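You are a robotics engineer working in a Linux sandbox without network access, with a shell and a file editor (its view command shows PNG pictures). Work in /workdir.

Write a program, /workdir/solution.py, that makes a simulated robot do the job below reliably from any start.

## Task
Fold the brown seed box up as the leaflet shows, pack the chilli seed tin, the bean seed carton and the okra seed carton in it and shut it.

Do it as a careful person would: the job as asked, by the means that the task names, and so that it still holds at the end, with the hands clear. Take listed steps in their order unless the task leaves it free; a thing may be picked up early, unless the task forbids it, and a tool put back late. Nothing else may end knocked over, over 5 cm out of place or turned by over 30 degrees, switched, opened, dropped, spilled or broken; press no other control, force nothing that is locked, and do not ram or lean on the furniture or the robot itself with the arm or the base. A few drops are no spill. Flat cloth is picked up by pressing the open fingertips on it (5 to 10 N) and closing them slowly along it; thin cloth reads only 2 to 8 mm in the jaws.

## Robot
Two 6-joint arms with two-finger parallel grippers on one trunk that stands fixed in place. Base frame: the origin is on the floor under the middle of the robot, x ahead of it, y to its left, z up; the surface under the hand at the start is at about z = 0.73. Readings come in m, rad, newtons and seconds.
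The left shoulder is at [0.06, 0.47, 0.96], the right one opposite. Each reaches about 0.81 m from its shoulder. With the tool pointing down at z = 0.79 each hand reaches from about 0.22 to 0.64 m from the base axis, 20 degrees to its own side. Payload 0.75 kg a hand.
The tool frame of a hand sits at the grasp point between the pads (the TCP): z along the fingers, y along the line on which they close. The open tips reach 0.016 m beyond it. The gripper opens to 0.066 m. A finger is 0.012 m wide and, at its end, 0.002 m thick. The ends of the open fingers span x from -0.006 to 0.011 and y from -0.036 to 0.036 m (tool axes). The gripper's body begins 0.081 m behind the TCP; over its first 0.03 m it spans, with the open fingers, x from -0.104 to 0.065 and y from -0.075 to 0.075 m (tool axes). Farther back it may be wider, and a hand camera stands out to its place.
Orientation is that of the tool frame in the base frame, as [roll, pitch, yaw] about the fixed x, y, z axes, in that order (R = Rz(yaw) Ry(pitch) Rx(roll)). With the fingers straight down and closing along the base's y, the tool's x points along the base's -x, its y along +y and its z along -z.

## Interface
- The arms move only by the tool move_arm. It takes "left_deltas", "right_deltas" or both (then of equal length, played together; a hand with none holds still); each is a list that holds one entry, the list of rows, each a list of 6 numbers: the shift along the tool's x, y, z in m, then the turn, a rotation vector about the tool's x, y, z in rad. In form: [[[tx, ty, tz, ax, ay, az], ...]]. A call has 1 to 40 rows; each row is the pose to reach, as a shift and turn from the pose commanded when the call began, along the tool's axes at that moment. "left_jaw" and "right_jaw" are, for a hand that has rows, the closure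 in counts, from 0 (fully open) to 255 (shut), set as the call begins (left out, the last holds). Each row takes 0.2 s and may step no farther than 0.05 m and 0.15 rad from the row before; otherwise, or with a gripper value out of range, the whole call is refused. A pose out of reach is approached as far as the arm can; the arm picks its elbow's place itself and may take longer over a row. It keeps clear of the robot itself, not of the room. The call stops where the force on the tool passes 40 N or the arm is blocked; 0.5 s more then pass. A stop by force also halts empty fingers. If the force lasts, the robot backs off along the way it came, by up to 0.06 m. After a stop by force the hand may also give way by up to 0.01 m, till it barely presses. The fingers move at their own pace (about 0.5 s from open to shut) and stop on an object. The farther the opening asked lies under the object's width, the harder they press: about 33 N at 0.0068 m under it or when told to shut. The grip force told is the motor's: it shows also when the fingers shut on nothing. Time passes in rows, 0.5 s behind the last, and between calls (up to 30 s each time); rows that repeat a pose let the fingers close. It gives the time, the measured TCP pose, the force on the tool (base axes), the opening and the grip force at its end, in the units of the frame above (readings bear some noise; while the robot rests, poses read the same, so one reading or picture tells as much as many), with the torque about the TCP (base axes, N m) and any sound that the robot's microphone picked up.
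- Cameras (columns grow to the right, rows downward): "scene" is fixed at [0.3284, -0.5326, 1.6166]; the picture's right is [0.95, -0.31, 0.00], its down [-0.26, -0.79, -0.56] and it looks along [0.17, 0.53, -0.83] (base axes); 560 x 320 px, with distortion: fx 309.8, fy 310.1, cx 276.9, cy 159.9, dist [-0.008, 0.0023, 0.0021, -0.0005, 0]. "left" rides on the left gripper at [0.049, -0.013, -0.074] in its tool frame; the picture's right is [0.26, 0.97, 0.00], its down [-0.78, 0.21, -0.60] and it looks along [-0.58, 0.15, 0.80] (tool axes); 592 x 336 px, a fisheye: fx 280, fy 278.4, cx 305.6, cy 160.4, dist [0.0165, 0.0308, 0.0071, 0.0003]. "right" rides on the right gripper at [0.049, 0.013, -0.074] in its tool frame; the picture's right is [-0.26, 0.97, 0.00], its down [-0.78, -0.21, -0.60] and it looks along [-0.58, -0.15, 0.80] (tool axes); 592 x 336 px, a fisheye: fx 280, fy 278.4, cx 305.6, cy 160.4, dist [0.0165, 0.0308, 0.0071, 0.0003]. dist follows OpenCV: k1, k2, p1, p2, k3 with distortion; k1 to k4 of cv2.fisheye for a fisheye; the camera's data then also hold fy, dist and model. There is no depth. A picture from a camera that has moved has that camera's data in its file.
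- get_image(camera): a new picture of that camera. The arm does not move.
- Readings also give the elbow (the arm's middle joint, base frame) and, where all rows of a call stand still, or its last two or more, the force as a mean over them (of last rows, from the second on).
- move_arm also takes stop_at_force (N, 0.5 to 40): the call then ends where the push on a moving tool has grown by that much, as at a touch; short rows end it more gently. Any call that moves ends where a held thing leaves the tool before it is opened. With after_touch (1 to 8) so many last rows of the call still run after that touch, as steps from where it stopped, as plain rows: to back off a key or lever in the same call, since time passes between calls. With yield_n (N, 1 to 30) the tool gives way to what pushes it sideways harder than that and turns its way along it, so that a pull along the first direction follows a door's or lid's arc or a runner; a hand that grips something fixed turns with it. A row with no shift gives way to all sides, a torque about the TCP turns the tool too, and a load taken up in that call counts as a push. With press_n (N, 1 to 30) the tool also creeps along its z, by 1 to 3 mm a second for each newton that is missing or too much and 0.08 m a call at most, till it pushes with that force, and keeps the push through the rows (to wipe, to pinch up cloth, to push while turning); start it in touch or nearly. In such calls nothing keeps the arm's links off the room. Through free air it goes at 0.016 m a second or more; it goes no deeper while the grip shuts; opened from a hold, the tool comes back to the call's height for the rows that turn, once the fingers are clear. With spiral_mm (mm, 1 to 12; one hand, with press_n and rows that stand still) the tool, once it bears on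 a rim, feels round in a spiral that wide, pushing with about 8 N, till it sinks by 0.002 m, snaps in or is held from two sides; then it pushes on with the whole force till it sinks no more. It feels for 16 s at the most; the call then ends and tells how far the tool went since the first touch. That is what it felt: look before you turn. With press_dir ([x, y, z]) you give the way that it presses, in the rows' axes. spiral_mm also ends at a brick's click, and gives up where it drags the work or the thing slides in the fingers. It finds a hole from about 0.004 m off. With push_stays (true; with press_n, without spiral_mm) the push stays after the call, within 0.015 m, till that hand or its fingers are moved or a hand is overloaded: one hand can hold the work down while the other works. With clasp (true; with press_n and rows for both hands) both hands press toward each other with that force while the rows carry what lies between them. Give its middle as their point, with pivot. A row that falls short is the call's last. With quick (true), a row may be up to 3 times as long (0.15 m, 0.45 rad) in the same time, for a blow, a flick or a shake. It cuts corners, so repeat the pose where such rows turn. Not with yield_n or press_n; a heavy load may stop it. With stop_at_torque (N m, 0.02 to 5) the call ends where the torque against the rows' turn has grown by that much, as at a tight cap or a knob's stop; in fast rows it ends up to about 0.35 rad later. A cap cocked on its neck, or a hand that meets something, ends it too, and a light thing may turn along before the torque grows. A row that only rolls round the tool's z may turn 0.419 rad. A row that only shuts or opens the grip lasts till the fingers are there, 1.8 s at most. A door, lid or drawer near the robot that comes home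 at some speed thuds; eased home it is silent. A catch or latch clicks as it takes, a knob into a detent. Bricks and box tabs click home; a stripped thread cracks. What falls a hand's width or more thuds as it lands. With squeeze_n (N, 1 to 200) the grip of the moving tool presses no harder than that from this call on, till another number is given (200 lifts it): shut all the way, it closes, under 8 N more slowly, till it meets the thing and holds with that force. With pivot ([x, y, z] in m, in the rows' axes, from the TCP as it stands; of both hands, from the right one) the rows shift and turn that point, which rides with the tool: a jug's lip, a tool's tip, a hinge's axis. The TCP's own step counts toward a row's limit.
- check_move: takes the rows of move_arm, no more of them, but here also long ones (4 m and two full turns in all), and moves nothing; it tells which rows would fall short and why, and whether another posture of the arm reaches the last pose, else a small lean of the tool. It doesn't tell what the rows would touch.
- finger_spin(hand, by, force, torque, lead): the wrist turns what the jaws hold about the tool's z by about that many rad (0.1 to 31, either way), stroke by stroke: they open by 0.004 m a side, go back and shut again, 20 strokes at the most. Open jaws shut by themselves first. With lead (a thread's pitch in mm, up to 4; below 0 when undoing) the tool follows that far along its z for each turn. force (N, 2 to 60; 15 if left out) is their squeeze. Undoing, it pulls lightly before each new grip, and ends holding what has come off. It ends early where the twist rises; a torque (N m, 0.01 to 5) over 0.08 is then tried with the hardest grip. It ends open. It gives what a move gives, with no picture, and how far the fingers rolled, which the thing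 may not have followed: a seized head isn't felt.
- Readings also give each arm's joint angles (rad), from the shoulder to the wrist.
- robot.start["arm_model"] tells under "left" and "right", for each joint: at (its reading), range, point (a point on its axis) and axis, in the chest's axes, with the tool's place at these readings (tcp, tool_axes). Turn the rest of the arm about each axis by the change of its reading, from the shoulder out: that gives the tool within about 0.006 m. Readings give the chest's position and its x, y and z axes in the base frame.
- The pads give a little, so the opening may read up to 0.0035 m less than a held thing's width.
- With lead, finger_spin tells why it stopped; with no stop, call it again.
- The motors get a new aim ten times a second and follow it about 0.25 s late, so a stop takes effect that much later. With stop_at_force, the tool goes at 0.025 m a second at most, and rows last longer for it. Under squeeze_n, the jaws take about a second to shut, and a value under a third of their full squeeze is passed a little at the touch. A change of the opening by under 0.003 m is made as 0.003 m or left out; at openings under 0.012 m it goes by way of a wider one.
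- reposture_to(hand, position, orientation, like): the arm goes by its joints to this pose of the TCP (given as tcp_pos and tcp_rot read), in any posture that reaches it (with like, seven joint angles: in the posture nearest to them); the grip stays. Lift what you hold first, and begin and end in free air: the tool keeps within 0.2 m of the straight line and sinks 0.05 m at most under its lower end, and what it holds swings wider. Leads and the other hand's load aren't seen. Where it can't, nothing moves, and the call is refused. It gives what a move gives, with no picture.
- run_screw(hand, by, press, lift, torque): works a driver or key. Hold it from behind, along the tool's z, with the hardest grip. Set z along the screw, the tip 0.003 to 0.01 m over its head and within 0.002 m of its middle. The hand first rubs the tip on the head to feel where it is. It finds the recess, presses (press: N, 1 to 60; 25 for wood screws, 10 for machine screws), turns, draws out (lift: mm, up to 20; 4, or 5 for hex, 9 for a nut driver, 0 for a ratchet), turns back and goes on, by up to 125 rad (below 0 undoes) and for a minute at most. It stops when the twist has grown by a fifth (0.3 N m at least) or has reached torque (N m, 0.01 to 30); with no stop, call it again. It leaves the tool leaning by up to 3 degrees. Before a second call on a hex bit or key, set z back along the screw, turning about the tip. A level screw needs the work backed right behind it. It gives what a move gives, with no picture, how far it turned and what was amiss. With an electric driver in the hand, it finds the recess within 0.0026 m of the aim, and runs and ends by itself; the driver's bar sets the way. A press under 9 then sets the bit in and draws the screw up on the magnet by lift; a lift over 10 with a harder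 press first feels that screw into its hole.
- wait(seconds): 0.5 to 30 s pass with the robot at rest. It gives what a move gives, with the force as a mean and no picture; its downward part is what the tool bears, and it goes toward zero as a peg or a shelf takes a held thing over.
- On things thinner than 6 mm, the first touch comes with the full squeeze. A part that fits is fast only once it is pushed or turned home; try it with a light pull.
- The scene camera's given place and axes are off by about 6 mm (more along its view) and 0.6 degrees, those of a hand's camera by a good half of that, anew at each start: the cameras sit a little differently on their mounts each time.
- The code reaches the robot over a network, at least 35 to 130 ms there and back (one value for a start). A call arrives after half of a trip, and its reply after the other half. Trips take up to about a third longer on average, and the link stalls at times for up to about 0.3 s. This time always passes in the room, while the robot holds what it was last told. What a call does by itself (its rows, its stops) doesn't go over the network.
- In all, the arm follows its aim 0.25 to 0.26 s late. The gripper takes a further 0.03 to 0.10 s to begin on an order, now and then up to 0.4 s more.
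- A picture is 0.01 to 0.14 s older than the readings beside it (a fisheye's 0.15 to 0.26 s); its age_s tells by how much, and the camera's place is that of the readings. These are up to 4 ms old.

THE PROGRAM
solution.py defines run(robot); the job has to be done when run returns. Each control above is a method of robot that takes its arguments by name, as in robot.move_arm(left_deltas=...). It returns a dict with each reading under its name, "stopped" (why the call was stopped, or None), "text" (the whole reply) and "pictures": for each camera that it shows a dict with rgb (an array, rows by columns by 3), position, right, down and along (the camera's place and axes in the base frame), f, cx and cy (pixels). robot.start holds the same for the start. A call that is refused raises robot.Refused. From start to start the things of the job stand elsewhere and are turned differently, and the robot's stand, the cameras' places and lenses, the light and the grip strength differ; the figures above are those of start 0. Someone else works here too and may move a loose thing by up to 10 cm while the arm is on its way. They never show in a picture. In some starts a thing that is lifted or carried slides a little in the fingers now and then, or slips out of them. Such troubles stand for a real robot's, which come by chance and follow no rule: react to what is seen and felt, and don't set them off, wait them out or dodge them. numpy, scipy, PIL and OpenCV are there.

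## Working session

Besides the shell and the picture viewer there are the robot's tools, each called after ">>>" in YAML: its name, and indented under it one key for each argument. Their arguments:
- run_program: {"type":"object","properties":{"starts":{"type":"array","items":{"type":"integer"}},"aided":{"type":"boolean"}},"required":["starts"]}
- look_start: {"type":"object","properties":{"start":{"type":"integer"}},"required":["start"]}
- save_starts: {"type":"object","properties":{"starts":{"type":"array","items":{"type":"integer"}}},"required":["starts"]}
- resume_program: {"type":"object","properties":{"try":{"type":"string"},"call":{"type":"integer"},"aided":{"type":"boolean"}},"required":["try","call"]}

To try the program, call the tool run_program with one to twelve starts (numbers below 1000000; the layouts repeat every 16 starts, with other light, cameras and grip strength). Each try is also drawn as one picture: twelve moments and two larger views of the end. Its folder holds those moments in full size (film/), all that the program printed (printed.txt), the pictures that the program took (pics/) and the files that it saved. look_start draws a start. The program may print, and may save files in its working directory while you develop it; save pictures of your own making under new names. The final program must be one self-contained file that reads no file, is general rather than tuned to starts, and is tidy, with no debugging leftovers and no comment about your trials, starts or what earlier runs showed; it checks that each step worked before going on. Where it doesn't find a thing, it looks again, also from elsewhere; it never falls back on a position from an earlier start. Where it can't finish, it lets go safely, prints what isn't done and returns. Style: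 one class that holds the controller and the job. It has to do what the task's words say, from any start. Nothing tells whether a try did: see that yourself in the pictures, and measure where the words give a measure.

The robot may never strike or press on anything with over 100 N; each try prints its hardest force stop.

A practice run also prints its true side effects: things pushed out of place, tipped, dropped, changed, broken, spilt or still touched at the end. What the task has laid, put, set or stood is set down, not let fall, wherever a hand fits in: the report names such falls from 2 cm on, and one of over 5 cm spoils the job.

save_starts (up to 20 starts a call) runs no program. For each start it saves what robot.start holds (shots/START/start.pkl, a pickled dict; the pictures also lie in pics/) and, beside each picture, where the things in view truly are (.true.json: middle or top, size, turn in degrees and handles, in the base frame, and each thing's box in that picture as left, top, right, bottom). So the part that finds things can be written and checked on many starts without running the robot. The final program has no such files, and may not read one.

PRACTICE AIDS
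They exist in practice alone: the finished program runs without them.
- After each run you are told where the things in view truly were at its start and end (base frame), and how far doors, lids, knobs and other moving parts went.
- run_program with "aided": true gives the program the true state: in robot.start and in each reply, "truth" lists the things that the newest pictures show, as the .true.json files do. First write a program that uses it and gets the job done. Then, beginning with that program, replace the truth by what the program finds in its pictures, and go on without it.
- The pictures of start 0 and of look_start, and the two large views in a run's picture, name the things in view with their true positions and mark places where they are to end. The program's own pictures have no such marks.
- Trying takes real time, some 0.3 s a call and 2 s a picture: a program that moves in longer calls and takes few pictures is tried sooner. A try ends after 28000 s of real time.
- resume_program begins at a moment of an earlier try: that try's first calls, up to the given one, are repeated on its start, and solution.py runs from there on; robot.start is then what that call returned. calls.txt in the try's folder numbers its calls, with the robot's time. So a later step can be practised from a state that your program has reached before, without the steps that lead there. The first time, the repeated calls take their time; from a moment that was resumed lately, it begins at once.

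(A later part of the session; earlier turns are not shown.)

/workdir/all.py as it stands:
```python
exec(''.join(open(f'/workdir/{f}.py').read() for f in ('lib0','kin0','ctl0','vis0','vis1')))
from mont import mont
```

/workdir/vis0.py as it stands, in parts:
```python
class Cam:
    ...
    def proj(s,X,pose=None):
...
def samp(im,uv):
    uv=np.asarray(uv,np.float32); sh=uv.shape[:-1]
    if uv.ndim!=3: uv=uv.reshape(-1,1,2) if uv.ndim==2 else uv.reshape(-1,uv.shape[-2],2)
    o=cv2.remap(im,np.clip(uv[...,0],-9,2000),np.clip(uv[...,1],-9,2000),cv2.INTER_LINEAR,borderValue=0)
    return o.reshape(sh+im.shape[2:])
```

```bash
cd /workdir && ls && cat lib0.py kin0.py && cat ctl1.py
```

```text
all.py
an1.py
an2.py
an3.py
an4.py
an5.py
an6.py
cal0.py
ctl0.py
ctl1.py
e1.py
e2.py
e3.py
e4.py
e5.py
fits.pkl
kin0.py
last.sh
lib0.py
mk.sh
mont.py
mounts.pkl
pics
runs
shots
solution.py
start0
tr.py
v
vis0.py
vis1.py
import numpy as np, cv2, pickle, time
from scipy.spatial.transform import Rotation as Rot, Slerp
np.set_printoptions(precision=4,suppress=True,linewidth=200)
def Rx(a): return Rot.from_euler('x',a,degrees=True).as_matrix()
def Ry(a): return Rot.from_euler('y',a,degrees=True).as_matrix()
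def Rz(a): return Rot.from_euler('z',a,degrees=True).as_matrix()
DOWN=np.diag([-1.,1,-1])
class Base:
    def __init__(s,robot):
        s.r=robot; s.last=robot.start
        s.cmd={h:s.pose(h) for h in ('left','right')}
    def pose(s,h):
        return np.array(s.last[h+'_tcp_pos'],float),Rot.from_euler('xyz',s.last[h+'_tcp_rot']).as_matrix()
    def rows(s,paths,jaw={},**kw):
        a={}
        for h,P in paths.items():
            p0,R0=s.cmd[h]
            a[h+'_deltas']=[[list(map(float,np.r_[R0.T@(p-p0),Rot.from_matrix(R0.T@R).as_rotvec()])) for p,R in P]]
            if h in jaw: a[h+'_jaw']=int(jaw[h])
        s.last=s.r.move_arm(**a,**kw)
        for h,P in paths.items(): s.cmd[h]=P[-1] if not s.last['stopped'] else s.pose(h)
        if s.last['stopped']: print('STOP',s.last['stopped'])
        return s.last
    def go(s,step=0.04,ang=0.13,jaw={},n=1,hold=0,kw={},**T):
        for h,(p,R) in T.items():
            p0,R0=s.cmd[h]
            n=max(n,int(np.ceil(np.linalg.norm(p-p0)/step)),int(np.ceil(Rot.from_matrix(R0.T@R).magnitude()/ang)))
        P={}
        for h,(p,R) in T.items():
            p0,R0=s.cmd[h]; v=Rot.from_matrix(R0.T@R).as_rotvec()
            P[h]=[(p0+(np.array(p)-p0)*t,R0@Rot.from_rotvec(v*t).as_matrix()) for t in list(np.arange(1,n+1)/n)+[1]*hold]
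        for i in range(0,n+hold,40):
            s.rows({h:q[i:i+40] for h,q in P.items()},jaw,**kw)
            if s.last['stopped']: break
        return s.last
    def show(s,h,tag=''):
        p,R=s.pose(h); pc,Rc=s.cmd[h]
        print(tag,h,'t',s.last['time_s'],'p',p,'err mm',(p-pc)*1e3,'rot',np.degrees(Rot.from_matrix(R@Rc.T).as_rotvec()).round(2),'F',s.last[h+'_contact_force'],'w',s.last[h+'_gripper_width'],'q',s.last[h+'_joint angles'])
class Kin:
    def __init__(s,m,chest=(0,0,0.96)):
        k=[0,1,3,4,5,6]
        s.at=np.array(m['at'])[k]; s.rng=np.array(m['range'])[k]
        s.pt=np.array(m['point'])[k]+chest; s.ax=np.array(m['axis'])[k]; s.ax/=np.linalg.norm(s.ax,axis=1)[:,None]
        s.tcp=np.array(m['tcp'])+chest; s.R=Rot.from_matrix(np.array(m['tool_axes']).T).as_matrix()
    def fk(s,q,jac=False):
        R=np.eye(3); t=np.zeros(3); A=[];P=[]
        Q=Rot.from_rotvec(s.ax*(q-s.at)[:,None]).as_matrix()
        for i in range(6):
            A.append(R@s.ax[i]);P.append(R@s.pt[i]+t)
            t=t+R@(s.pt[i]-Q[i]@s.pt[i]); R=R@Q[i]
        p=R@s.tcp+t
        if jac:
            A=np.array(A);P=np.array(P)
            return p,R@s.R,np.vstack([np.cross(A,p-P).T,A.T]),P
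        return p,R@s.R
    def ik(s,p,R,q):
        q=np.array(q,float)
        for i in range(40):
            a,B,J,_=s.fk(q,True)
            e=np.r_[p-a,Rot.from_matrix(R@B.T).as_rotvec()]
            if np.abs(e).max()<1e-5: return q,True
            d=np.linalg.solve(J.T@J+1e-6*np.eye(6),J.T@e)
            q=np.clip(q+d*min(1,0.3/np.abs(d).max()),s.rng[:,0],s.rng[:,1])
        return q,False
def q6(r,h): return np.array(r[h+'_joint angles'])[[0,1,3,4,5,6]]
def frame(z,x):
    z=np.array(z,float);z/=np.linalg.norm(z);x=np.array(x,float);x=x-z*(x@z);x/=np.linalg.norm(x)
    return np.c_[x,np.cross(z,x),z]
class Log:
    def __init__(s,r): s._r=r; s.log=[]; s.start=r.start; s.Refused=r.Refused
    def __getattr__(s,n):
        def f(**a):
            o=getattr(s._r,n)(**a); s.log.append((n,a,dict(o))); return o
        return f
    def save(s,**k): pickle.dump(dict(start=dict(s.start),log=s.log,**k),open('log.pkl','wb'))
TIP=np.array([0.0027,0,0.0165])
def sd(a): return np.sin(np.radians(a))
def cd(a): return np.cos(np.radians(a))
def rv(v): return Rot.from_rotvec(v).as_matrix()
def lg(R): return Rot.from_matrix(R).as_rotvec()
class Ctl(Base):
    PLAY=np.array([2.6,20.5,7,3.3,3.1,3.3])*1e-3
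    KP=np.array([150,265,227,78,37,10.])
    def __init__(s,robot,st=14):
        Base.__init__(s,robot)
        s.K={h:Kin(ARMS[h]) for h in s.cmd}
        s.cal={h:np.array(CAL[st,h]) for h in s.cmd}
        s.q={h:s.qm(h) for h in s.cmd}; s.dir={h:np.zeros(6) for h in s.cmd}
        s.aim={h:s.tip(h)+(np.zeros(3),) for h in s.cmd}; s.cnt={h:0 for h in s.cmd}; s.n0=0
    def keep(s,name):
        print('KEEP',name,s.n0+len(s.r.log))
        pickle.dump({k:v for k,v in s.__dict__.items() if k not in('r','K','last')}|dict(n0=s.n0+len(s.r.log)),open(f'keep_{name}.pkl','wb'))
    def qm(s,h): return s.K[h].ik(*s.pose(h),q6(s.last,h))[0]
    def ftrue(s,h,q):
        c=s.cal[h];K=s.K[h];p,R=K.fk(q+c[:6]);Q=rv(c[15:]);return K.pt[1]+c[12:15]+Q@(p+R@TIP-K.pt[1]),Q@R
    def itrue(s,h,p,R,q):
        c=s.cal[h];K=s.K[h];Q=rv(c[15:]).T;q,ok=K.ik(K.pt[1]+Q@(p-R@TIP-K.pt[1]-c[12:15]),Q@R,q+c[:6]);return q-c[:6],ok
    def tip(s,h): return s.ftrue(h,s.qm(h))
    def comp(s,h,p,R,F):
        K=s.K[h]; q,ok=s.itrue(h,p,R,s.q[h])
        if not ok: raise RuntimeError(f'reach {h} {p} {q}')
        if abs(q[4])<0.2: print('near singular',h,p,q)
        s.dir[h]=np.clip(s.dir[h]+(q-s.q[h])/0.002,-1,1); s.q[h]=q
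        t,_,J,P=K.fk(q,True)
        M=[(1,(P[1]+P[2])/2,0.8),(2,(P[2]+P[4])/2,0.74),(5,(P[4]+t)/2,0.75)]
        g=np.array([sum(m*np.cross(c-P[j],[0,0,-9.81])@J[3:,j] for k,c,m in M if k>=j) for j in range(6)])
        return K.fk(q+s.dir[h]*s.PLAY-g*[0,3.4e-3,2.2e-3,0,0,0]+J[:3].T@F/s.KP)
    def play(s,paths,jaw={},free=(),**kw):
        n=len(next(iter(paths.values())))
        P={h:[s.comp(h,*x) for x in v] for h,v in paths.items()}
        for i in range(0,n,40):
            s.rows({h:v[i:i+40] for h,v in P.items()},{h:np.clip(round(255*(1-w/66)),0,255) for h,w in jaw.items()},**kw)
            x=[l for l in s.last['text'].split('\n') if not l.startswith(('left_','right_','chest','time','truth','stops so far'))and 'allow' not in l]
            if x: print('NOTE',[l[:200] for l in x])
        for h,v in paths.items():
            s.aim[h]=v[-1]
            if free is True or h in free:
                s.cnt[h]+=1; K=s.K[h]; g=max(0.3,1/s.cnt[h]); a,A=K.fk(s.q[h]); m,M=s.pose(h)
                s.cmd[h]=(s.cmd[h][0]+g*(m-a),rv(g*lg(M@A.T))@s.cmd[h][1])
    def full(s,t,prev):
        t=t if isinstance(t,tuple) else (t,)
        F=t[2] if len(t)>2 else 0
        return np.array(t[0],float),prev[1] if len(t)<2 or t[1] is None else t[1],np.array([0,0,-F]) if np.isscalar(F) else np.array(F)
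    def mv(s,step=0.025,ang=0.09,jaw={},n=1,hold=0,free=(),kw={},**T):
        T={h:t if isinstance(t,list) else [t] for h,t in T.items()}; P={h:[] for h in T}; cur=dict(s.aim)
        for k in range(max(map(len,T.values()))):
            nx={h:s.full(t[k],cur[h]) if k<len(t) else cur[h] for h,t in T.items()}
            m=max([n]+[int(np.ceil(max(np.linalg.norm(nx[h][0]-cur[h][0])/step,np.linalg.norm(lg(cur[h][1].T@nx[h][1]))/ang))) for h in T])
            for h in T:
                (p0,R0,F0),(p,R,F)=cur[h],nx[h]; v=lg(R0.T@R)
                P[h]+=[(p0+(p-p0)*t,R0@rv(v*t),F0+(F-F0)*t) for t in np.arange(1,m+1)/m]; cur[h]=nx[h]
        s.play({h:v+v[-1:]*hold for h,v in P.items()},jaw,free,**kw)
    def mvq(s,jaw={},hold=1,**T):
        n=1; Q={}
        for h,t in T.items():
            best=None
            for r in (-2,0,2):
                q,ok=s.itrue(h,t[0],t[1],np.array([.8,.5,1.3,0,1.2,r]))
                if ok and q[4]>0 and (best is None or abs(q[5]-s.q[h][5])<abs(best[5]-s.q[h][5])): best=q
            if best is None: raise RuntimeError(f'reach {h} {t[0]} {q}')
            q=Q[h]=best
            while True:
                P=[s.K[h].fk(s.q[h]+(q-s.q[h])*t) for t in np.arange(n+1)/n]
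                if all(np.linalg.norm(a[0]-c[0])<0.028 and Rot.from_matrix(a[1].T@c[1]).magnitude()<0.1 for a,c in zip(P,P[1:])): break
                n+=1+n//5
        s.play({h:[s.ftrue(h,s.q[h]+(q-s.q[h])*t)+(np.zeros(3),) for t in list(np.arange(1,n+1)/n)+[1]*hold] for h,q in Q.items()},jaw,True)
    def tr(s): return {t['name'].replace('brown seed box','').strip():t for t in s.last.get('truth',[])}
    def st(s,tag,*hs):
        T=s.tr(); o=f'{tag} #{s.n0+len(s.r.log)}'; f=lambda v,d=0:','.join(f'{x:.{d}f}' for x in v)
        for h in hs:
            p=s.tip(h)[0]; o+=f" | {h[0]} {f((p-s.B[0])@s.B[1]*1e3,1)} e {f((p-s.aim[h][0])@s.B[1]*1e3)} F {f(np.array(s.last[h+'_contact_force'])@s.B[1])} w{s.last[h+'_gripper_width']*1e3:.1f}"
        if '' in T: o+=f" | box {f((np.array(T['']['centre'])-s.B[0])@s.B[1]*1e3)} y{T['']['yaw']:.0f} t{T['']['tilt']:.0f}"
        o+=' '+' '.join(f"{''.join(w[0] for w in n.split())}={t['now']:.0f}" for n,t in sorted(T.items()) if abs(t.get('now',0))>0.6)
        print(o)
    def boxtruth(s):
        t=s.tr()['']; s.B=(np.array([*t['centre'][:2],0.73]),Rz(t['yaw']))
    def W(s,x,y,z): return s.B[0]+s.B[1]@np.array([x,y,z])*1e-3
    def O(s,z,x): return s.B[1]@frame(z,x)
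    def pic(s,*cs):
        for c in cs: r=s.r.get_image(camera=c)
        if 'truth' in r: s.last=dict(s.last,truth=r['truth'])
def run(robot):
    robot=Log(robot); b=Ctl(robot)
    if 'KEPT' in globals(): b.__dict__.update(pickle.loads(KEPT))
    import sys,traceback
    o=sys.stdout; sys.stdout=open('out.txt','w')
    try: exp(b)
    except Exception: traceback.print_exc(file=sys.stdout,limit=-2)
    finally: sys.stdout.close(); sys.stdout=o; robot.save()
```

```bash
cd /workdir && cat e4.py mk.sh last.sh mont.py vis0.py vis1.py && head -c 1500 cal0.py
```

```text
def exp(b):
    b.boxtruth()
    OL=b.O([sd(30),0,-cd(30)],[0,-1,0]); OR=b.O([-sd(35),0,-cd(35)],[0,-1,0])
    b.mvq(left=(b.W(-10,0,90),OL),right=(b.W(170,0,90),OR),jaw=dict(left=0,right=25))
    b.mv(left=b.W(25,0,20),right=b.W(160,0,50),free=True,hold=1)
    b.mv(left=[b.W(25,0,4),(b.W(25,0,4),None,10)],n=2)
    w=[0.0135]
    def W(x,z,tilt=50,F=0):
        OR=b.O([-sd(tilt),0,-cd(tilt)],[0,-1,0]); return b.W(x,0,z)+OR[:,1]*w[0]*np.sign(OR[2,1]),OR,F
    def s():
        p,R=b.tip('right'); p=(p-R[:,1]*w[0]*np.sign(R[2,1])-b.B[0])@b.B[1]*1e3
        print(f"({p[0]:.1f},{p[2]:.1f}) {b.tr()['right side']['now']:.0f}",end=' | ')
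    for push in (8,10,12):
        b.mv(right=[W(155,45),W(144,15)],free=True,hold=1)
        b.mv(right=[W(144,3),W(144,0),W(140-push,0)],n=2); s()
        r=48-push; b.mv(right=[W(91.5+r*cd(a),r*sd(a)) for a in (5,10,15,20,27,35,45,55)]); s()
        b.mv(right=W(160,35)); s(); b.st('')
        if b.tr()['right side']['now']>7: break
    w[0]=0
    b.mv(right=[W(155,20),W(148,4)],jaw=dict(right=0),free=True)
    for A,T in ((70,0),(90,0),(90,10),(110,0),(130,0),(130,0),(150,0),(150,10),(170,0)):
        arc=[W(91.5+33*cd(a)+3*sd(a),1.5+33*sd(a)-3*cd(a)) for a in range(70,A+1,10)]
        b.mv(right=[W(135,5),W(120,12)]+arc,hold=1); b.st(f'{A}','left','right')
        if T: b.last=b.r.wait(seconds=T)
        if A==150: b.pic('right')
        b.mv(right=arc[::-1]+[W(120,15),W(148,5)],hold=1); s(); b.last=b.r.wait(seconds=5); b.st('  rest')
    for i in range(3):
        b.last=b.r.wait(seconds=20); b.st('  rest')
    b.mv(left=b.W(0,0,60)); b.pic('left','right')
cat lib0.py kin0.py cal0.py ctl1.py $1 > solution.py
if [ -n "$2" ]; then python3 -c "print('KEPT='+repr(open('$2','rb').read()))" >> solution.py; fi
d=$(ls -d runs/* | tail -1); echo $d; cut -c1-260 $d/out.txt; python3 mont.py ${1:-3} ${2:-1} $(ls $d/pics/*.png | grep -v '/000_')
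import sys,glob,cv2,numpy as np
def mont(files,cols=2,sc=1.0,out='v/a.png',flip=False):
    ims=[]
    for f in files:
        im=cv2.imread(f) if isinstance(f,str) else f
        if flip and isinstance(f,str) and 'scene' not in f: im=im[::-1,::-1].copy()
        im=cv2.resize(im,(int(592*sc),int(336*sc)),interpolation=cv2.INTER_CUBIC if sc>1 else cv2.INTER_AREA)
        if isinstance(f,str): cv2.putText(im,f.split('/')[-1][:-4],(5,16),0,0.55,(0,0,255),1)
        ims.append(im)
    while len(ims)%cols: ims.append(ims[0]*0)
    cv2.imwrite(out,np.vstack([np.hstack(ims[i:i+cols]) for i in range(0,len(ims),cols)]))
if __name__=='__main__':
    mont(sys.argv[3:],int(sys.argv[1]),float(sys.argv[2]),flip=True)
class Cam:
    def __init__(s,pic):
        s.rgb=np.asarray(pic['rgb']); s.p=np.array(pic['position'],float)
        s.R=Rot.from_matrix(np.c_[pic['right'],pic['down'],pic['along']]).as_matrix()
        s.f=np.array([pic['f'],pic.get('fy',pic['f'])]); s.c=np.array([pic['cx'],pic['cy']])
        s.k=np.array(pic.get('dist',[0]*5),float); s.fish=pic.get('model')=='fisheye'
    def proj(s,X,pose=None):
        p,R=pose or (s.p,s.R)
        v=(np.asarray(X)-p)@R; k=s.k
        if s.fish:
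            r=np.hypot(v[...,0],v[...,1])+1e-12; t=np.arctan2(r,v[...,2]); t2=t*t
            u=v[...,:2]*(t*(1+t2*(k[0]+t2*(k[1]+t2*(k[2]+t2*k[3]))))/r)[...,None]
        else:
            z=np.maximum(v[...,2],1e-3); x=v[...,0]/z;y=v[...,1]/z;r2=np.minimum(x*x+y*y,2); g=1+r2*(k[0]+r2*(k[1]+r2*k[4]))
            u=np.stack([x*g+2*k[2]*x*y+k[3]*(r2+2*x*x),y*g+k[2]*(r2+2*y*y)+2*k[3]*x*y],-1)
        return u*s.f+s.c
    def ray(s,uv):
        u=(np.asarray(uv,float)-s.c)/s.f; k=s.k
        if s.fish:
            d=np.linalg.norm(u,axis=-1)+1e-12; t=d.copy()
            for i in range(20): t2=t*t; t=d/(1+t2*(k[0]+t2*(k[1]+t2*(k[2]+t2*k[3]))))
            return np.concatenate([u*(np.sin(t)/d)[...,None],np.cos(t)[...,None]],-1)
        u=cv2.undistortPoints(u.reshape(-1,1,2),np.eye(3),k).reshape(u.shape)
        v=np.concatenate([u,np.ones_like(u[...,:1])],-1); return v/np.linalg.norm(v,axis=-1,keepdims=True)
def samp(im,uv):
    uv=np.asarray(uv,np.float32); sh=uv.shape[:-1]
    if uv.ndim!=3: uv=uv.reshape(-1,1,2) if uv.ndim==2 else uv.reshape(-1,uv.shape[-2],2)
    o=cv2.remap(im,np.clip(uv[...,0],-9,2000),np.clip(uv[...,1],-9,2000),cv2.INTER_LINEAR,borderValue=0)
    return o.reshape(sh+im.shape[2:])
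HALF=[(0,-171),(32,-171),None,(36,-173.6),(66,-173.6),None,(70,-171),(88.2,-171),(88.2,-128),None,(96,-126.7),(127.5,-126.7),(138.7,-106.5),(138.7,103),(127.5,124.6),(104,124.6),None,(106,135),(115.6,147.5),(126.3,170),(126.3,231),(89,245.7),None,(82,252.5),(70.5,292.5),(0,292.5)]
CREASES=[((91.5,-64),(91.5,64)),((0,71.5),(86,71.5)),((0,119.5),(82,119.5)),((0,253),(76,253)),((87,128),(87,240)),((97,68.2),(136,68.2)),((97,-67.6),(136,-67.6)),((0,-70.8),(26,-70.8))]
def model(step=6):
    P=[];N=[];K=[];model.seg=[]
    segs=[(a,b,0) for a,b in zip(HALF,HALF[1:]) if a and b]+[(a,b,1) for a,b in CREASES]
    for a,b,k in segs:
        a=np.array(a,float);b=np.array(b,float);L=np.linalg.norm(b-a);n=max(1,int(round(L/step)));d=(b-a)/L
        for t in (np.arange(n)+.5)/n:
            for s in (1,-1):
                p=a+(b-a)*t;P.append([p[0]*s,p[1],2.8]);N.append([d[1]*s,-d[0],0]);K.append(k);model.seg.append((*a,*b))
    return np.array(P)*1e-3,np.array(N),np.array(K)
def prep(c):
    im=cv2.GaussianBlur(c.rgb.astype(np.float32),(0,0),0.8)
    c.lum=im.mean(2); L=np.log(im+4); c.a=L[...,0]-L[...,2]; c.im=im
    ref=np.percentile(c.lum[:150],60)
    dark=cv2.morphologyEx((c.lum<0.55*ref).astype(np.uint8),cv2.MORPH_OPEN,np.ones((7,7)))
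    c.ok=1-cv2.dilate(dark,np.ones((5,5))).astype(np.float32)
def match(c,pose,P,N,K,rng):
    u=c.proj(P,pose); T=np.cross([0,0,1],N)
    t=c.proj(P+T*1e-3,pose)-u; m=c.proj(P+N*1e-3,pose)-u
    n=np.c_[t[:,1],-t[:,0]]/np.linalg.norm(t,axis=1)[:,None]; sc=(n*m).sum(1); n*=np.sign(sc)[:,None]; sc=np.abs(sc)
    w=6; o=np.arange(-rng-w,rng+w+1); G=u[:,None]+n[:,None]*o[None,:,None]
    A=samp(c.a,G); ok=samp(c.ok,G)>0.99; I=samp(c.im,G)
    idx=[];U=[];W=[]
    for i in np.where((ok.sum(1)>2*w)&(sc>0.25))[0]:
        if K[i]==0:
            ker=np.r_[np.ones(w),0,-np.ones(w)]/w
            s=np.correlate(A[i],ker)*(np.correlate(~ok[i],np.ones(2*w+1))==0); j=s.argmax()
            if s[j]<0.1: continue
            x=I[i,j:j+2*w+1]; out=x[-3:].mean(0); f=x[:,0]-x[:,2]*out[0]/out[2]; hi=f[:3].mean()
            if hi<8: continue
            d=np.clip(f[2:-2]/hi,0,1).sum()-.5+2-w+j-rng
            idx.append(i);U.append(u[i]+n[i]*d);W.append(1)
        elif rng<=8:
            hw=max(2.0,3.0*sc[i]); oo=np.arange(-int(rng+2*hw+1),int(rng+2*hw+1)+1); g=u[i]+n[i]*oo[:,None]
            g=g[None]+t[i]*np.linspace(-2.5,2.5,5)[:,None,None]
            if samp(c.ok,g).min()<.99: continue
            l=np.log(samp(c.lum,g).mean(0)); x=np.arange(-int(2*hw),int(2*hw)+1)/hw*1.4; ker=(x*x-1)*np.exp(-x*x/2); ker-=ker.mean(); ker/=np.abs(ker).sum()/2
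            s=np.correlate(l,ker); j=s.argmax()
            if s[j]<0.015 or j in (0,len(s)-1): continue
            d=j-(len(s)-1)/2+0.5*(s[j-1]-s[j+1])/(s[j-1]-2*s[j]+s[j+1])
            idx.append(i);U.append(u[i]+n[i]*d);W.append(1/max(1.2,0.5*sc[i]))
    return np.array(idx,int),np.array(U).reshape(-1,2),n[idx],np.array(W)
def perturb(pose,x,ctr):
    Q=Rot.from_rotvec(x[3:]).as_matrix(); return ctr+Q@(pose[0]-ctr)+x[:3],Q@pose[1]
def fitpose(c,pose0,ctr,P,N,K,sig=(0.01,0.06),x=None,rngs=(45,30,20,12,8,5,4)):
    x=np.zeros(6) if x is None else x; S=np.repeat(sig,3)
    for rng in rngs:
        i,U,n,W=match(c,perturb(pose0,x,ctr),P,N,K,rng)
        if len(i)<8: return None
        f=lambda x:((c.proj(P[i],perturb(pose0,x,ctr))-U)*n).sum(1)*W
        for it in range(5):
            r=f(x); J=np.array([(f(x+e*1e-5)-r)/1e-5 for e in np.eye(6)]).T
            k=max(0.8,rng/5); w=1/(1+(r/k)**2)/k**2
            H=J.T@(J*w[:,None])+np.diag(1/S**2)
            x=x-np.linalg.solve(H,J.T@(w*r)+x/S**2)
    return x,H,f(x),(i,U,n,W)
def boxpose(T):
    T={t['name'].replace('brown seed box','').strip():t for t in T}
    M={'':(0,0),'right front ear':(115.7,-97.3),'left front ear':(-115.7,-97.3),'right back ear':(115.7,95),'left back ear':(-115.7,95),'right side':(115.7,0),'left side':(-115.7,0),'lid':(0,186.2),'lid flap':(0,272.2),'front wall':(0,-95.7),'back wall':(0,95.7),'inner wall':(0,-150.1),'wall top':(0,-123.2),'right lid wing':(105.2,189.1),'left lid wing':(-105.2,189.1)}
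    a=np.array([complex(*M[n])*1e-3 for n in M if n in T]);b=np.array([complex(*T[n]['centre'][:2]) for n in M if n in T])
    r=((b-b.mean())*(a-a.mean()).conj()).sum(); r/=abs(r); o=b.mean()-r*a.mean()
    return np.array([o.real,o.imag,0.73]),Rz(np.degrees(np.angle(r)))
CAL={(14, 'left'): [0.0185, -0.00156, 0.00368, -0.05454, 0.02389, -0.00926, -0.00268, 0.00165, 0.00449, 0.00364, 0.00655, 0.0002, 0.00705, -0.00183, -9e-05, 0.00522, -0.00048, -0.00116], (14, 'right'): [-0.02227, -0.00244, -0.00592, 0.07572, 0.00014, 0.03522, 0.00021, 0.00311, 0.00018, 0.0001, 0.00245, 0.00021, 0.00157, -0.00514, -0.00214, 0.01134, 0.00645, -0.00139], (12, 'left'): [0.00539, 0.00382, -0.00802, -0.01778, -0.00063, 0.02791, -0.00193, 0.00099, -0.00732, 0.00451, 0.00226, -0.00071, -0.00175, -0.00209, 0.0001, 0.00103, -0.00025, -0.00034], (12, 'right'): [0.00731, 0.00599, 0.00476, -0.02536, -0.03909, 0.00751, -0.00432, 0.00413, -0.00021, -0.00313, -0.00546, -0.00084, -0.00608, -0.00077, -0.00041, 0.00283, -0.00805, 0.00046], (11, 'left'): [-0.01128, -7e-05, 0.00795, 0.02977, 0.01227, 0.02738, 0.00196, -1e-05, -0.00244, -0.00081, -0.00417, -0.00082, 0.0034, -0.0014, -0.00062, -0.00136, -0.00553, 0.0007], (11, 'right'): [-0.00087, -0.00568, -0.00447, 0.00755, 0.02026, 0.00622, -0.00138, 0.00017, -0.0019, -0.00154, -0.00079, 6e-05, 0.00587, -0.00188, -0.00151, 0.0103, 0.01532, -5e-05]}
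ARMS={'left': {'at': [1.0828, 0.47735, 0.0, 0.94318, 0.0, 1.73486, 1.08053], 'range': [[-3.05433, 3.05433], [-1.81514, 1.22173], [0.0, 0.0], [0.03491, 3.10669], [-3.05433, 3.05433], [-1.8326, 2.19911], [-3.05433, 3.05433]], 'point': [[0.06, 0.47, -0.048], [0.06, 0.47, 0.0], [0.06, 0.47, 0.0], [0.1494, 0.3015, 0.2391], [0.2422, 0.1269, 0.269], [0.2885, 0.0396, 0.284], [0.2878, 0.0408, 
```

View /workdir/start0/pics/000_scene.png

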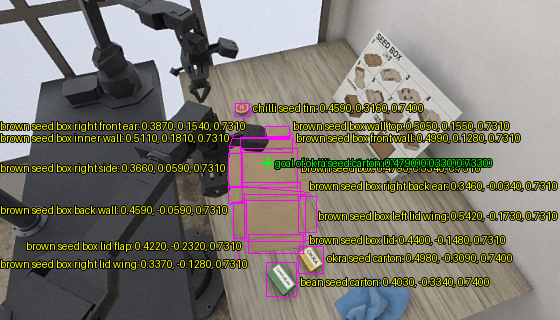

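```bash
cd /workdir && cat e5.py; cat tr.py; python3 -c "
import json,glob
f=glob.glob('shots/14/pics/*scene.true.json')[0]
T=json.load(open(f))
T=T if isinstance(T,list) else T.get('things',T)
for t in T: print(json.dumps(t)[:520])
"; ls runs
```

```text
def exp(b):
    b.boxtruth()
    rng=np.random.default_rng(2)
    for h,sg in (('left',1),('right',-1)): b.sync(h,[0.33,sg*0.42,1.0],DOWN)
    b.pic('scene')
    for h,sg in (('left',1),('right',-1)):
        home=b.q[h].copy(); n=0
        while n<30:
            R=Rz(-sg*rng.uniform(-20,130))@Ry(-rng.uniform(0,45)); R=R@Rz(rng.uniform(-100,100))@DOWN
            ctr=b.W(rng.uniform(-100,100),rng.uniform(-110,150),0)
            v=R@np.array([-0.3,0,0.95]); p=ctr-v*rng.uniform(0.06,0.22)
            if p[2]<0.775 or (p[0]<0.27): continue
            q,ok=b.K[h].ik(p-R@TIP,R,home)
            if not ok or q[4]<0.45 or q[2]<0.35: continue
            P=[b.K[h].fk(b.q[h]+(q-b.q[h])*t) for t in np.linspace(0,1,12)]
            if min((a+B@np.array([0,y,0.016]))[2] for a,B in P for y in(-.036,.036))<0.757: continue
            if min((a+B@np.array([x,y,-0.1]))[0] for a,B in P for x,y in((0,-.075),(0,.075),(-.1,0),(.065,0)))<0.2: continue
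            b.mvq(hold=2,**{h:q}); b.pic(h); n+=1
        b.mv(**{h:b.aim[h][0]+[0,0,0.03]}) if 0 else None
        b.mvq(**{h:home})
import json,pickle,numpy as np
def truth(i):
    T={}
    for c in ['scene','left','right']:
        for t in json.load(open(f'shots/{i}/pics/000_{c}.true.json'))['things']: T[t['name']]=t
    return T
{"name": "brown seed box", "centre": [0.358, -0.017, 0.731], "size": [0.183, 0.143, 0.003], "yaw": -88.0, "tilt": 0, "foot_top_z": [0.73, 0.733], "box": [253, 158, 308, 206]}
{"name": "chilli seed tin", "centre": [0.395, 0.308, 0.74], "size": [0.051, 0.051, 0.02], "yaw": -80.0, "tilt": 0, "foot_top_z": [0.73, 0.75], "box": [234, 123, 245, 134]}
{"name": "brown seed box inside", "top": [0.359, -0.017, 0.733], "size": [0.156, 0.106], "yaw": -88.0}
{"name": "bean seed carton", "centre": [0.352, -0.334, 0.74], "size": [0.075, 0.045, 0.02], "yaw": -68.0, "tilt": 0, "foot_top_z": [0.73, 0.75], "box": [323, 230, 344, 246]}
{"name": "okra seed carton", "centre": [0.45, -0.311, 0.74], "size": [0.06, 0.04, 0.02], "yaw": -93.0, "tilt": 0, "foot_top_z": [0.73, 0.75], "box": [338, 208, 356, 226]}
{"name": "brown seed box left front ear", "centre": [0.257, 0.096, 0.731], "handles": [[0.234, 0.085, 0.731]], "moves": "turns", "axis": [-0.03, 1.0, 0.0], "pivot": [0.286, 0.097, 0.731], "now": -0.0, "shut_open": [90.0, 0.0], "box": [237, 170, 253, 184]}
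{"name": "brown seed box front wall", "centre": [0.262, -0.02, 0.731], "moves": "turns", "axis": [-0.03, 1.0, 0.0], "pivot": [0.286, -0.019, 0.731], "now": -0.0, "shut_open": [90.0, 0.0], "box": [244, 177, 282, 214]}
{"name": "brown seed box left side", "centre": [0.354, 0.099, 0.731], "moves": "turns", "axis": [1.0, 0.03, 0.0], "pivot": [0.355, 0.074, 0.731], "now": 0.0, "shut_open": [90.0, 0.0], "box": [246, 152, 278, 177]}
{"name": "brown seed box wall top", "centre": [0.234, -0.021, 0.731], "moves": "turns", "axis": [-0.03, 1.0, 0.0], "pivot": [0.238, -0.021, 0.731], "now": -0.0, "shut_open": [90.0, 0.0], "box": [244, 184, 272, 214]}
{"name": "brown seed box inner wall", "centre": [0.208, -0.021, 0.731], "handles": [[0.192, -0.022, 0.731]], "moves": "turns", "axis": [-0.03, 1.0, 0.0], "pivot": [0.231, -0.021, 0.731], "now": -0.0, "shut_open": [90.0, 0.0], "box": [239, 185, 271, 218]}
{"name": "brown seed box left back ear", "centre": [0.449, 0.101, 0.731], "handles": [[0.47, 0.092, 0.731]], "moves": "turns", "axis": [0.03, -1.0, 0.0], "pivot": [0.422, 0.101, 0.731], "now": 0.0, "shut_open": [90.0, 0.0], "box": [271, 147, 287, 158]}
{"name": "brown seed box right side", "centre": [0.361, -0.133, 0.731], "moves": "turns", "axis": [-1.0, -0.03, 0.0], "pivot": [0.36, -0.109, 0.731], "now": 0.0, "shut_open": [90.0, 0.0], "box": [283, 186, 313, 214]}
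{"name": "brown seed box back wall", "centre": [0.453, -0.014, 0.731], "moves": "turns", "axis": [0.03, -1.0, 0.0], "pivot": [0.429, -0.015, 0.731], "now": -0.0, "shut_open": [90.0, 0.0], "box": [279, 152, 316, 186]}
{"name": "brown seed box right front ear", "centre": [0.264, -0.135, 0.731], "handles": [[0.241, -0.132, 0.731]], "moves": "turns", "axis": [-0.03, 1.0, 0.0], "pivot": [0.293, -0.135, 0.731], "now": -0.0, "shut_open": [90.0, 0.0], "box": [272, 206, 291, 221]}
{"name": "brown seed box right back ear", "centre": [0.456, -0.13, 0.731], "handles": [[0.476, -0.125, 0.731]], "moves": "turns", "axis": [0.03, -1.0, 0.0], "pivot": [0.429, -0.131, 0.731], "now": 0.0, "shut_open": [90.0, 0.0], "box": [309, 181, 316, 192]}
{"name": "brown seed box left lid wing", "centre": [0.544, 0.093, 0.731], "handles": [[0.554, 0.108, 0.731]], "moves": "turns", "axis": [1.0, 0.03, 0.0], "pivot": [0.541, 0.075, 0.731], "now": 0.0, "shut_open": [90.0, 0.0], "box": [287, 134, 309, 152]}
002_start14
003_start0
004_start14
005_start12
005_start6
006_start14
007_start11
007_start12
007_start14
008_start14
009_start14
010_start14
011_start14
```

```bash
cd /workdir && ls v; cat runs/011_start14/out.txt | cut -c1-220; cat an4.py an5.py
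```

```text
a.png
all_a.png
all_b.png
b.png
s0_left.png
s0_right.png
s0_scene.png
(139.6,0.1) 0 | (121.8,37.5) 49 | (160.1,37.2) 21 |  #7 | box 0,0,1 y-88 t0 rs=21
70 #9 | l 23.8,-0.0,2.3 e -1,-0,-2 F -7,-1,15 w0.0 | r 111.5,4.6,28.3 e 6,5,-3 F 7,1,-8 w0.0 | box -1,0,1 y-88 t0 rs=59
(147.7,3.3) 27 |   rest #11 | box -1,1,1 y-88 t0 rs=27
90 #12 | l 24.1,0.2,2.2 e -1,0,-2 F -6,-1,16 w0.0 | r 100.6,0.4,28.1 e 6,0,-6 F 10,-3,0 w0.0 | box -1,1,1 y-88 t0 rs=74
(149.5,3.9) 36 |   rest #14 | box -1,1,1 y-88 t0 rs=36
90 #15 | l 24.3,0.2,2.2 e -1,0,-2 F -6,-2,16 w0.0 | r 98.9,-0.3,30.4 e 4,-0,-4 F 9,-7,-1 w0.0 | box -1,1,1 y-88 t0 rs=79
(148.4,2.5) 48 |   rest #18 | box -1,1,1 y-88 t0 rs=48
110 #19 | l 24.5,0.3,2.2 e -1,0,-2 F -4,-0,15 w0.0 | r 86.6,2.0,31.7 e 4,2,-2 F 9,-8,6 w0.0 | box 0,1,1 y-88 t0 rs=102
(148.8,3.3) 52 |   rest #21 | box 0,1,1 y-88 t0 rs=52
130 #22 | l 24.6,0.5,2.5 e -0,0,-1 F -5,-1,15 w0.0 | r 76.5,3.3,26.3 e 4,3,-2 F 11,-7,8 w0.0 | box 0,1,1 y-88 t0 rs=123
(149.2,3.1) 62 |   rest #24 | box 0,1,1 y-88 t0 rs=62
130 #25 | l 24.8,0.6,2.5 e -0,1,-1 F -3,-1,15 w0.0 | r 75.2,1.9,26.6 e 3,2,-2 F 10,-7,8 w0.0 | box 0,1,1 y-88 t0 rs=125
(147.3,2.2) 66 |   rest #27 | box 0,1,1 y-88 t0 rs=66
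150 #28 | l 24.8,0.7,2.4 e -0,1,-2 F -3,-1,14 w0.0 | r 68.4,1.5,21.8 e 4,1,1 F 18,-11,15 w0.0 | box 0,1,1 y-88 t0 rbe=-10 rfe=-10 rs=140
(148.5,3.3) 74 |   rest #31 | box 0,1,1 y-88 t0 rbe=-1 rfe=-1 rs=74
150 #32 | l 24.8,0.7,2.4 e -0,1,-2 F -3,-0,14 w0.0 | r 68.2,1.0,21.9 e 4,1,1 F 16,-12,15 w0.0 | box 0,1,1 y-88 t0 rbe=-11 rfe=-11 rs=141
(148.2,2.8) 86 |   rest #36 | box 0,1,1 y-88 t0 rbe=-9 rfe=-9 rs=86
STOP stopped in row 14 (right hand): the force on the tool passed its limit at 40 N (the readings are from after the stop); the commanded pose is now the measured one
NOTE ['stopped in row 14 (right hand): the force on the tool passed its limit at 40 N (the readings are from after the stop); the commanded pose is now the measured one']
170 #37 | l 23.8,2.3,2.8 e -1,2,-1 F -0,1,4 w0.0 | r 64.3,3.2,19.1 e 5,3,9 F 3,0,2 w0.0 | box -2,2,1 y-88 t0 rbe=-30 rfe=-30 rs=147
(146.7,12.1) 86 |   rest #39 | box -5,4,1 y-88 t0 rbe=-11 rfe=-11 rs=86
  rest #40 | box -5,4,2 y-88 t0 rbe=-11 rfe=-11 rs=86
  rest #41 | box -5,4,2 y-88 t0 rbe=-11 rfe=-11 rs=86
  rest #42 | box -5,4,2 y-88 t0 rbe=-11 rfe=-11 rs=86
from all import *
from scipy.optimize import least_squares
F=pickle.load(open('fits.pkl','rb'))
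def grav(K,q):
    t,_,J,P=K.fk(q,True)
    M=[(1,(P[1]+P[2])/2,0.8),(2,(P[2]+P[4])/2,0.74),(5,(P[4]+t)/2,0.75)]
    return np.array([sum(m*np.cross(c-P[j],[0,0,-9.81])@J[3:,j] for k,c,m in M if k>=j) for j in range(6)])
for (st,h),D in F.items():
    K=Kin(pickle.load(open(f'shots/{st}/start.pkl','rb'))['arm_model'][h])
    blocks={k:[] for k in ('joint','mount','base','grav','play')};Y=[];Wt=[]
    for d in D:
        q=q6(d['r'],h); p,R,J,_=K.fk(q,True); g=grav(K,q); dq=np.sign(q-q6(d['prev'],h))
        sk=lambda v:np.cross(np.eye(3),v).T
        blocks['joint'].append(J); blocks['grav'].append((J*g)[:,[1,2,3,4]]); blocks['play'].append(J*dq)
        blocks['mount'].append(np.block([[R,sk(p-d['cam'][0])@R],[R*0,R]]))
        blocks['base'].append(np.block([[np.eye(3),sk(p-K.pt[1])],[R*0,np.eye(3)]]))
        C=np.linalg.inv(d['H'])*2+np.diag([.3e-3]*3+[2e-3]*3)**2
        Y.append(d['x']);Wt.append(np.linalg.cholesky(np.linalg.inv(C)).T)
    pr=dict(joint=[.04]*6,mount=[.003]*3+[.006]*3,base=[.005]*3+[.01]*3,grav=[.005,.005,.05,.05],play=[.01]*6)
    for use in (['joint','mount'],['joint','mount','base'],['joint','mount','base','grav'],['joint','mount','base','grav','play']):
        A=np.concatenate([blocks[u] for u in use],2); s=np.concatenate([pr[u] for u in use])
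        AA=np.vstack([w@a for w,a in zip(Wt,A)]+[np.diag(1/s)]); yy=np.concatenate([w@y for w,y in zip(Wt,Y)]+[s*0])
        x=np.linalg.lstsq(AA,yy,rcond=None)[0]; r=np.array(Y)-A@x
        print(st,h,len(use),(np.median(np.abs(r),0)*1.48e3).round(1),'chi',((AA@x-yy)**2).sum().round(),(x*1e3).round(0 if len(use)<4 else 1) if len(use) in(2,5) else '')
        if len(use)==3: globals().setdefault('MO',{})[st,h]=(x[6:12],np.sqrt(np.diag(np.linalg.inv(AA.T@AA)))[6:12],x)
pickle.dump(MO,open('mounts.pkl','wb'))
from all import *
from scipy.optimize import least_squares
MO=pickle.load(open('mounts.pkl','rb'))
def fmodel(g):
    xa,xb,yi,zt,xc,yc,yo,xd,yd=g; P=[];T=[];S=[]
    for s in (1,-1):
        for a,b,n in (((xd,yd,-10),(xa,yo,zt),10),((xa,yi,zt),(xb,yi,zt),6),((xb,yi,zt),(xc,yc,-20),12)):
            a=np.array(a)*[1,s,1];b=np.array(b)*[1,s,1]
            for t in np.linspace(.2,.8,n) if n==6 else np.linspace(.08,.92,n): P.append(a+(b-a)*t);T.append((b-a)/np.linalg.norm(b-a)*s)
    return np.array(P)*1e-3,np.array(T)
def mp(m0,x): return m0[0]+x[:3],Rot.from_rotvec(x[3:]).as_matrix()@m0[1]
def fmatch(c,pose,P,T,rng):
    u=c.proj(P,pose);t=c.proj(P+T*1e-3,pose)-u;n=np.c_[-t[:,1],t[:,0]]/np.linalg.norm(t,axis=1)[:,None]
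    w=4;o=np.arange(-rng-w,rng+w+1);I=samp(c.lum,u[:,None]+n[:,None]*o[:,None]); U=[]
    for i,l in enumerate(I):
        s=np.correlate(np.log(l+5),np.r_[-np.ones(w),0,np.ones(w)]);j=s.argmax();x=l[j:j+2*w+1];d=np.maximum(np.diff(x),0)**2
        U.append(u[i]+n[i]*(j-rng-w+.5+(d*np.arange(2*w)).sum()/d.sum()))
    return np.array(U),n
g=np.array([7,-5,33,16,-15,33,35,17,43.]); D=[]
for i in range(16):
    s=pickle.load(open(f'shots/{i}/start.pkl','rb'))
    for h in ('left','right'):
        c=Cam(s['pictures'][h]);prep(c);p=np.array(s[h+'_tcp_pos']);R=Rot.from_euler('xyz',s[h+'_tcp_rot']).as_matrix()
        D.append(dict(k=(i,h),c=c,m0=(R.T@(c.p-p),R.T@c.R),x=np.zeros(6)))
for h in (0,1): print(np.mean([d['m0'][0] for d in D[h::2]],0)*1e3,Rot.from_matrix([d['m0'][1] for d in D[h::2]]).mean().as_rotvec())
S=np.array([.0035]*3+[.005]*3)
for it,rng in enumerate((22,16,10,6,4,4)):
    P,T=fmodel(g)
    for d in D:
        d['U'],d['n']=fmatch(d['c'],mp(d['m0'],d['x']),P,T,rng)
    def res(d,x,P): return ((d['c'].proj(P,mp(d['m0'],x))-d['U'])*d['n']).sum(1)
    def f(v):
        P,T=fmodel(v[:9]); o=[]
        for j,d in enumerate(D):
            x=v[9+6*j:15+6*j]*S; r=res(d,x,P)*2; o+=[r/np.sqrt(1+np.abs(r)/(rng/4)),x/S]
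            if d['k'] in MO: o.append((x-MO[d['k']][0])/MO[d['k']][1])
        return np.concatenate(o+[(v[:9]-[7,-5,33,16,-15,33,35,17,43.])/5])
    v=least_squares(f,np.r_[g,np.concatenate([d['x']/S for d in D])],max_nfev=8).x; g=v[:9]
    for j,d in enumerate(D): d['x']=v[9+6*j:15+6*j]*S
    print(g.round(2),np.median([np.median(np.abs(res(d,d['x'],fmodel(g)[0]))) for d in D]))
X=np.array([d['x'] for d in D])*1e3;print(X.mean(0),X.std(0))
P,T=fmodel(g)
for d in D:
    if d['k'] in MO:
        x=least_squares(lambda x:np.r_[res(d,x*S,P)*2,x],np.zeros(6),loss='soft_l1').x*S
        print(d['k'],(x*1e3).round(1),(MO[d['k']][0]*1e3).round(1))
```

```bash
cd /workdir && cat all.py && cat > top.py <<'E'
from all import *
import sys
ims=[]
for i in map(int,sys.argv[1:]):
    s=pickle.load(open(f'shots/{i}/start.pkl','rb')); c=Cam(s['pictures']['scene'])
    xs=np.arange(0.95,0.0,-0.003); ys=np.arange(0.6,-0.6,-0.003)
    X=np.stack(np.broadcast_arrays(xs[:,None],ys[None],0.73),-1)
    im=samp(c.rgb,c.proj(X))[...,::-1].copy()
    for x in (0.2,0.3,0.4,0.5,0.6,0.7,0.8):
        r=int((0.95-x)/0.003)
        for y in range(0,400,33): cv2.circle(im,(y+2,r),1,(0,0,255),-1)
        cv2.putText(im,str(x),(0,r),0,0.35,(0,0,255))
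    cv2.putText(im,f'{i} {c.p.round(2)}',(5,14),0,0.45,(255,0,0)); ims.append(im)
cv2.imwrite('v/a.png',np.vstack([np.hstack(ims[i:i+4]) for i in range(0,len(ims),4)]))
E
python3 top.py $(seq 0 15)
```

```text
exec(''.join(open(f'/workdir/{f}.py').read() for f in ('lib0','kin0','ctl0','vis0','vis1')))
from mont import mont
```

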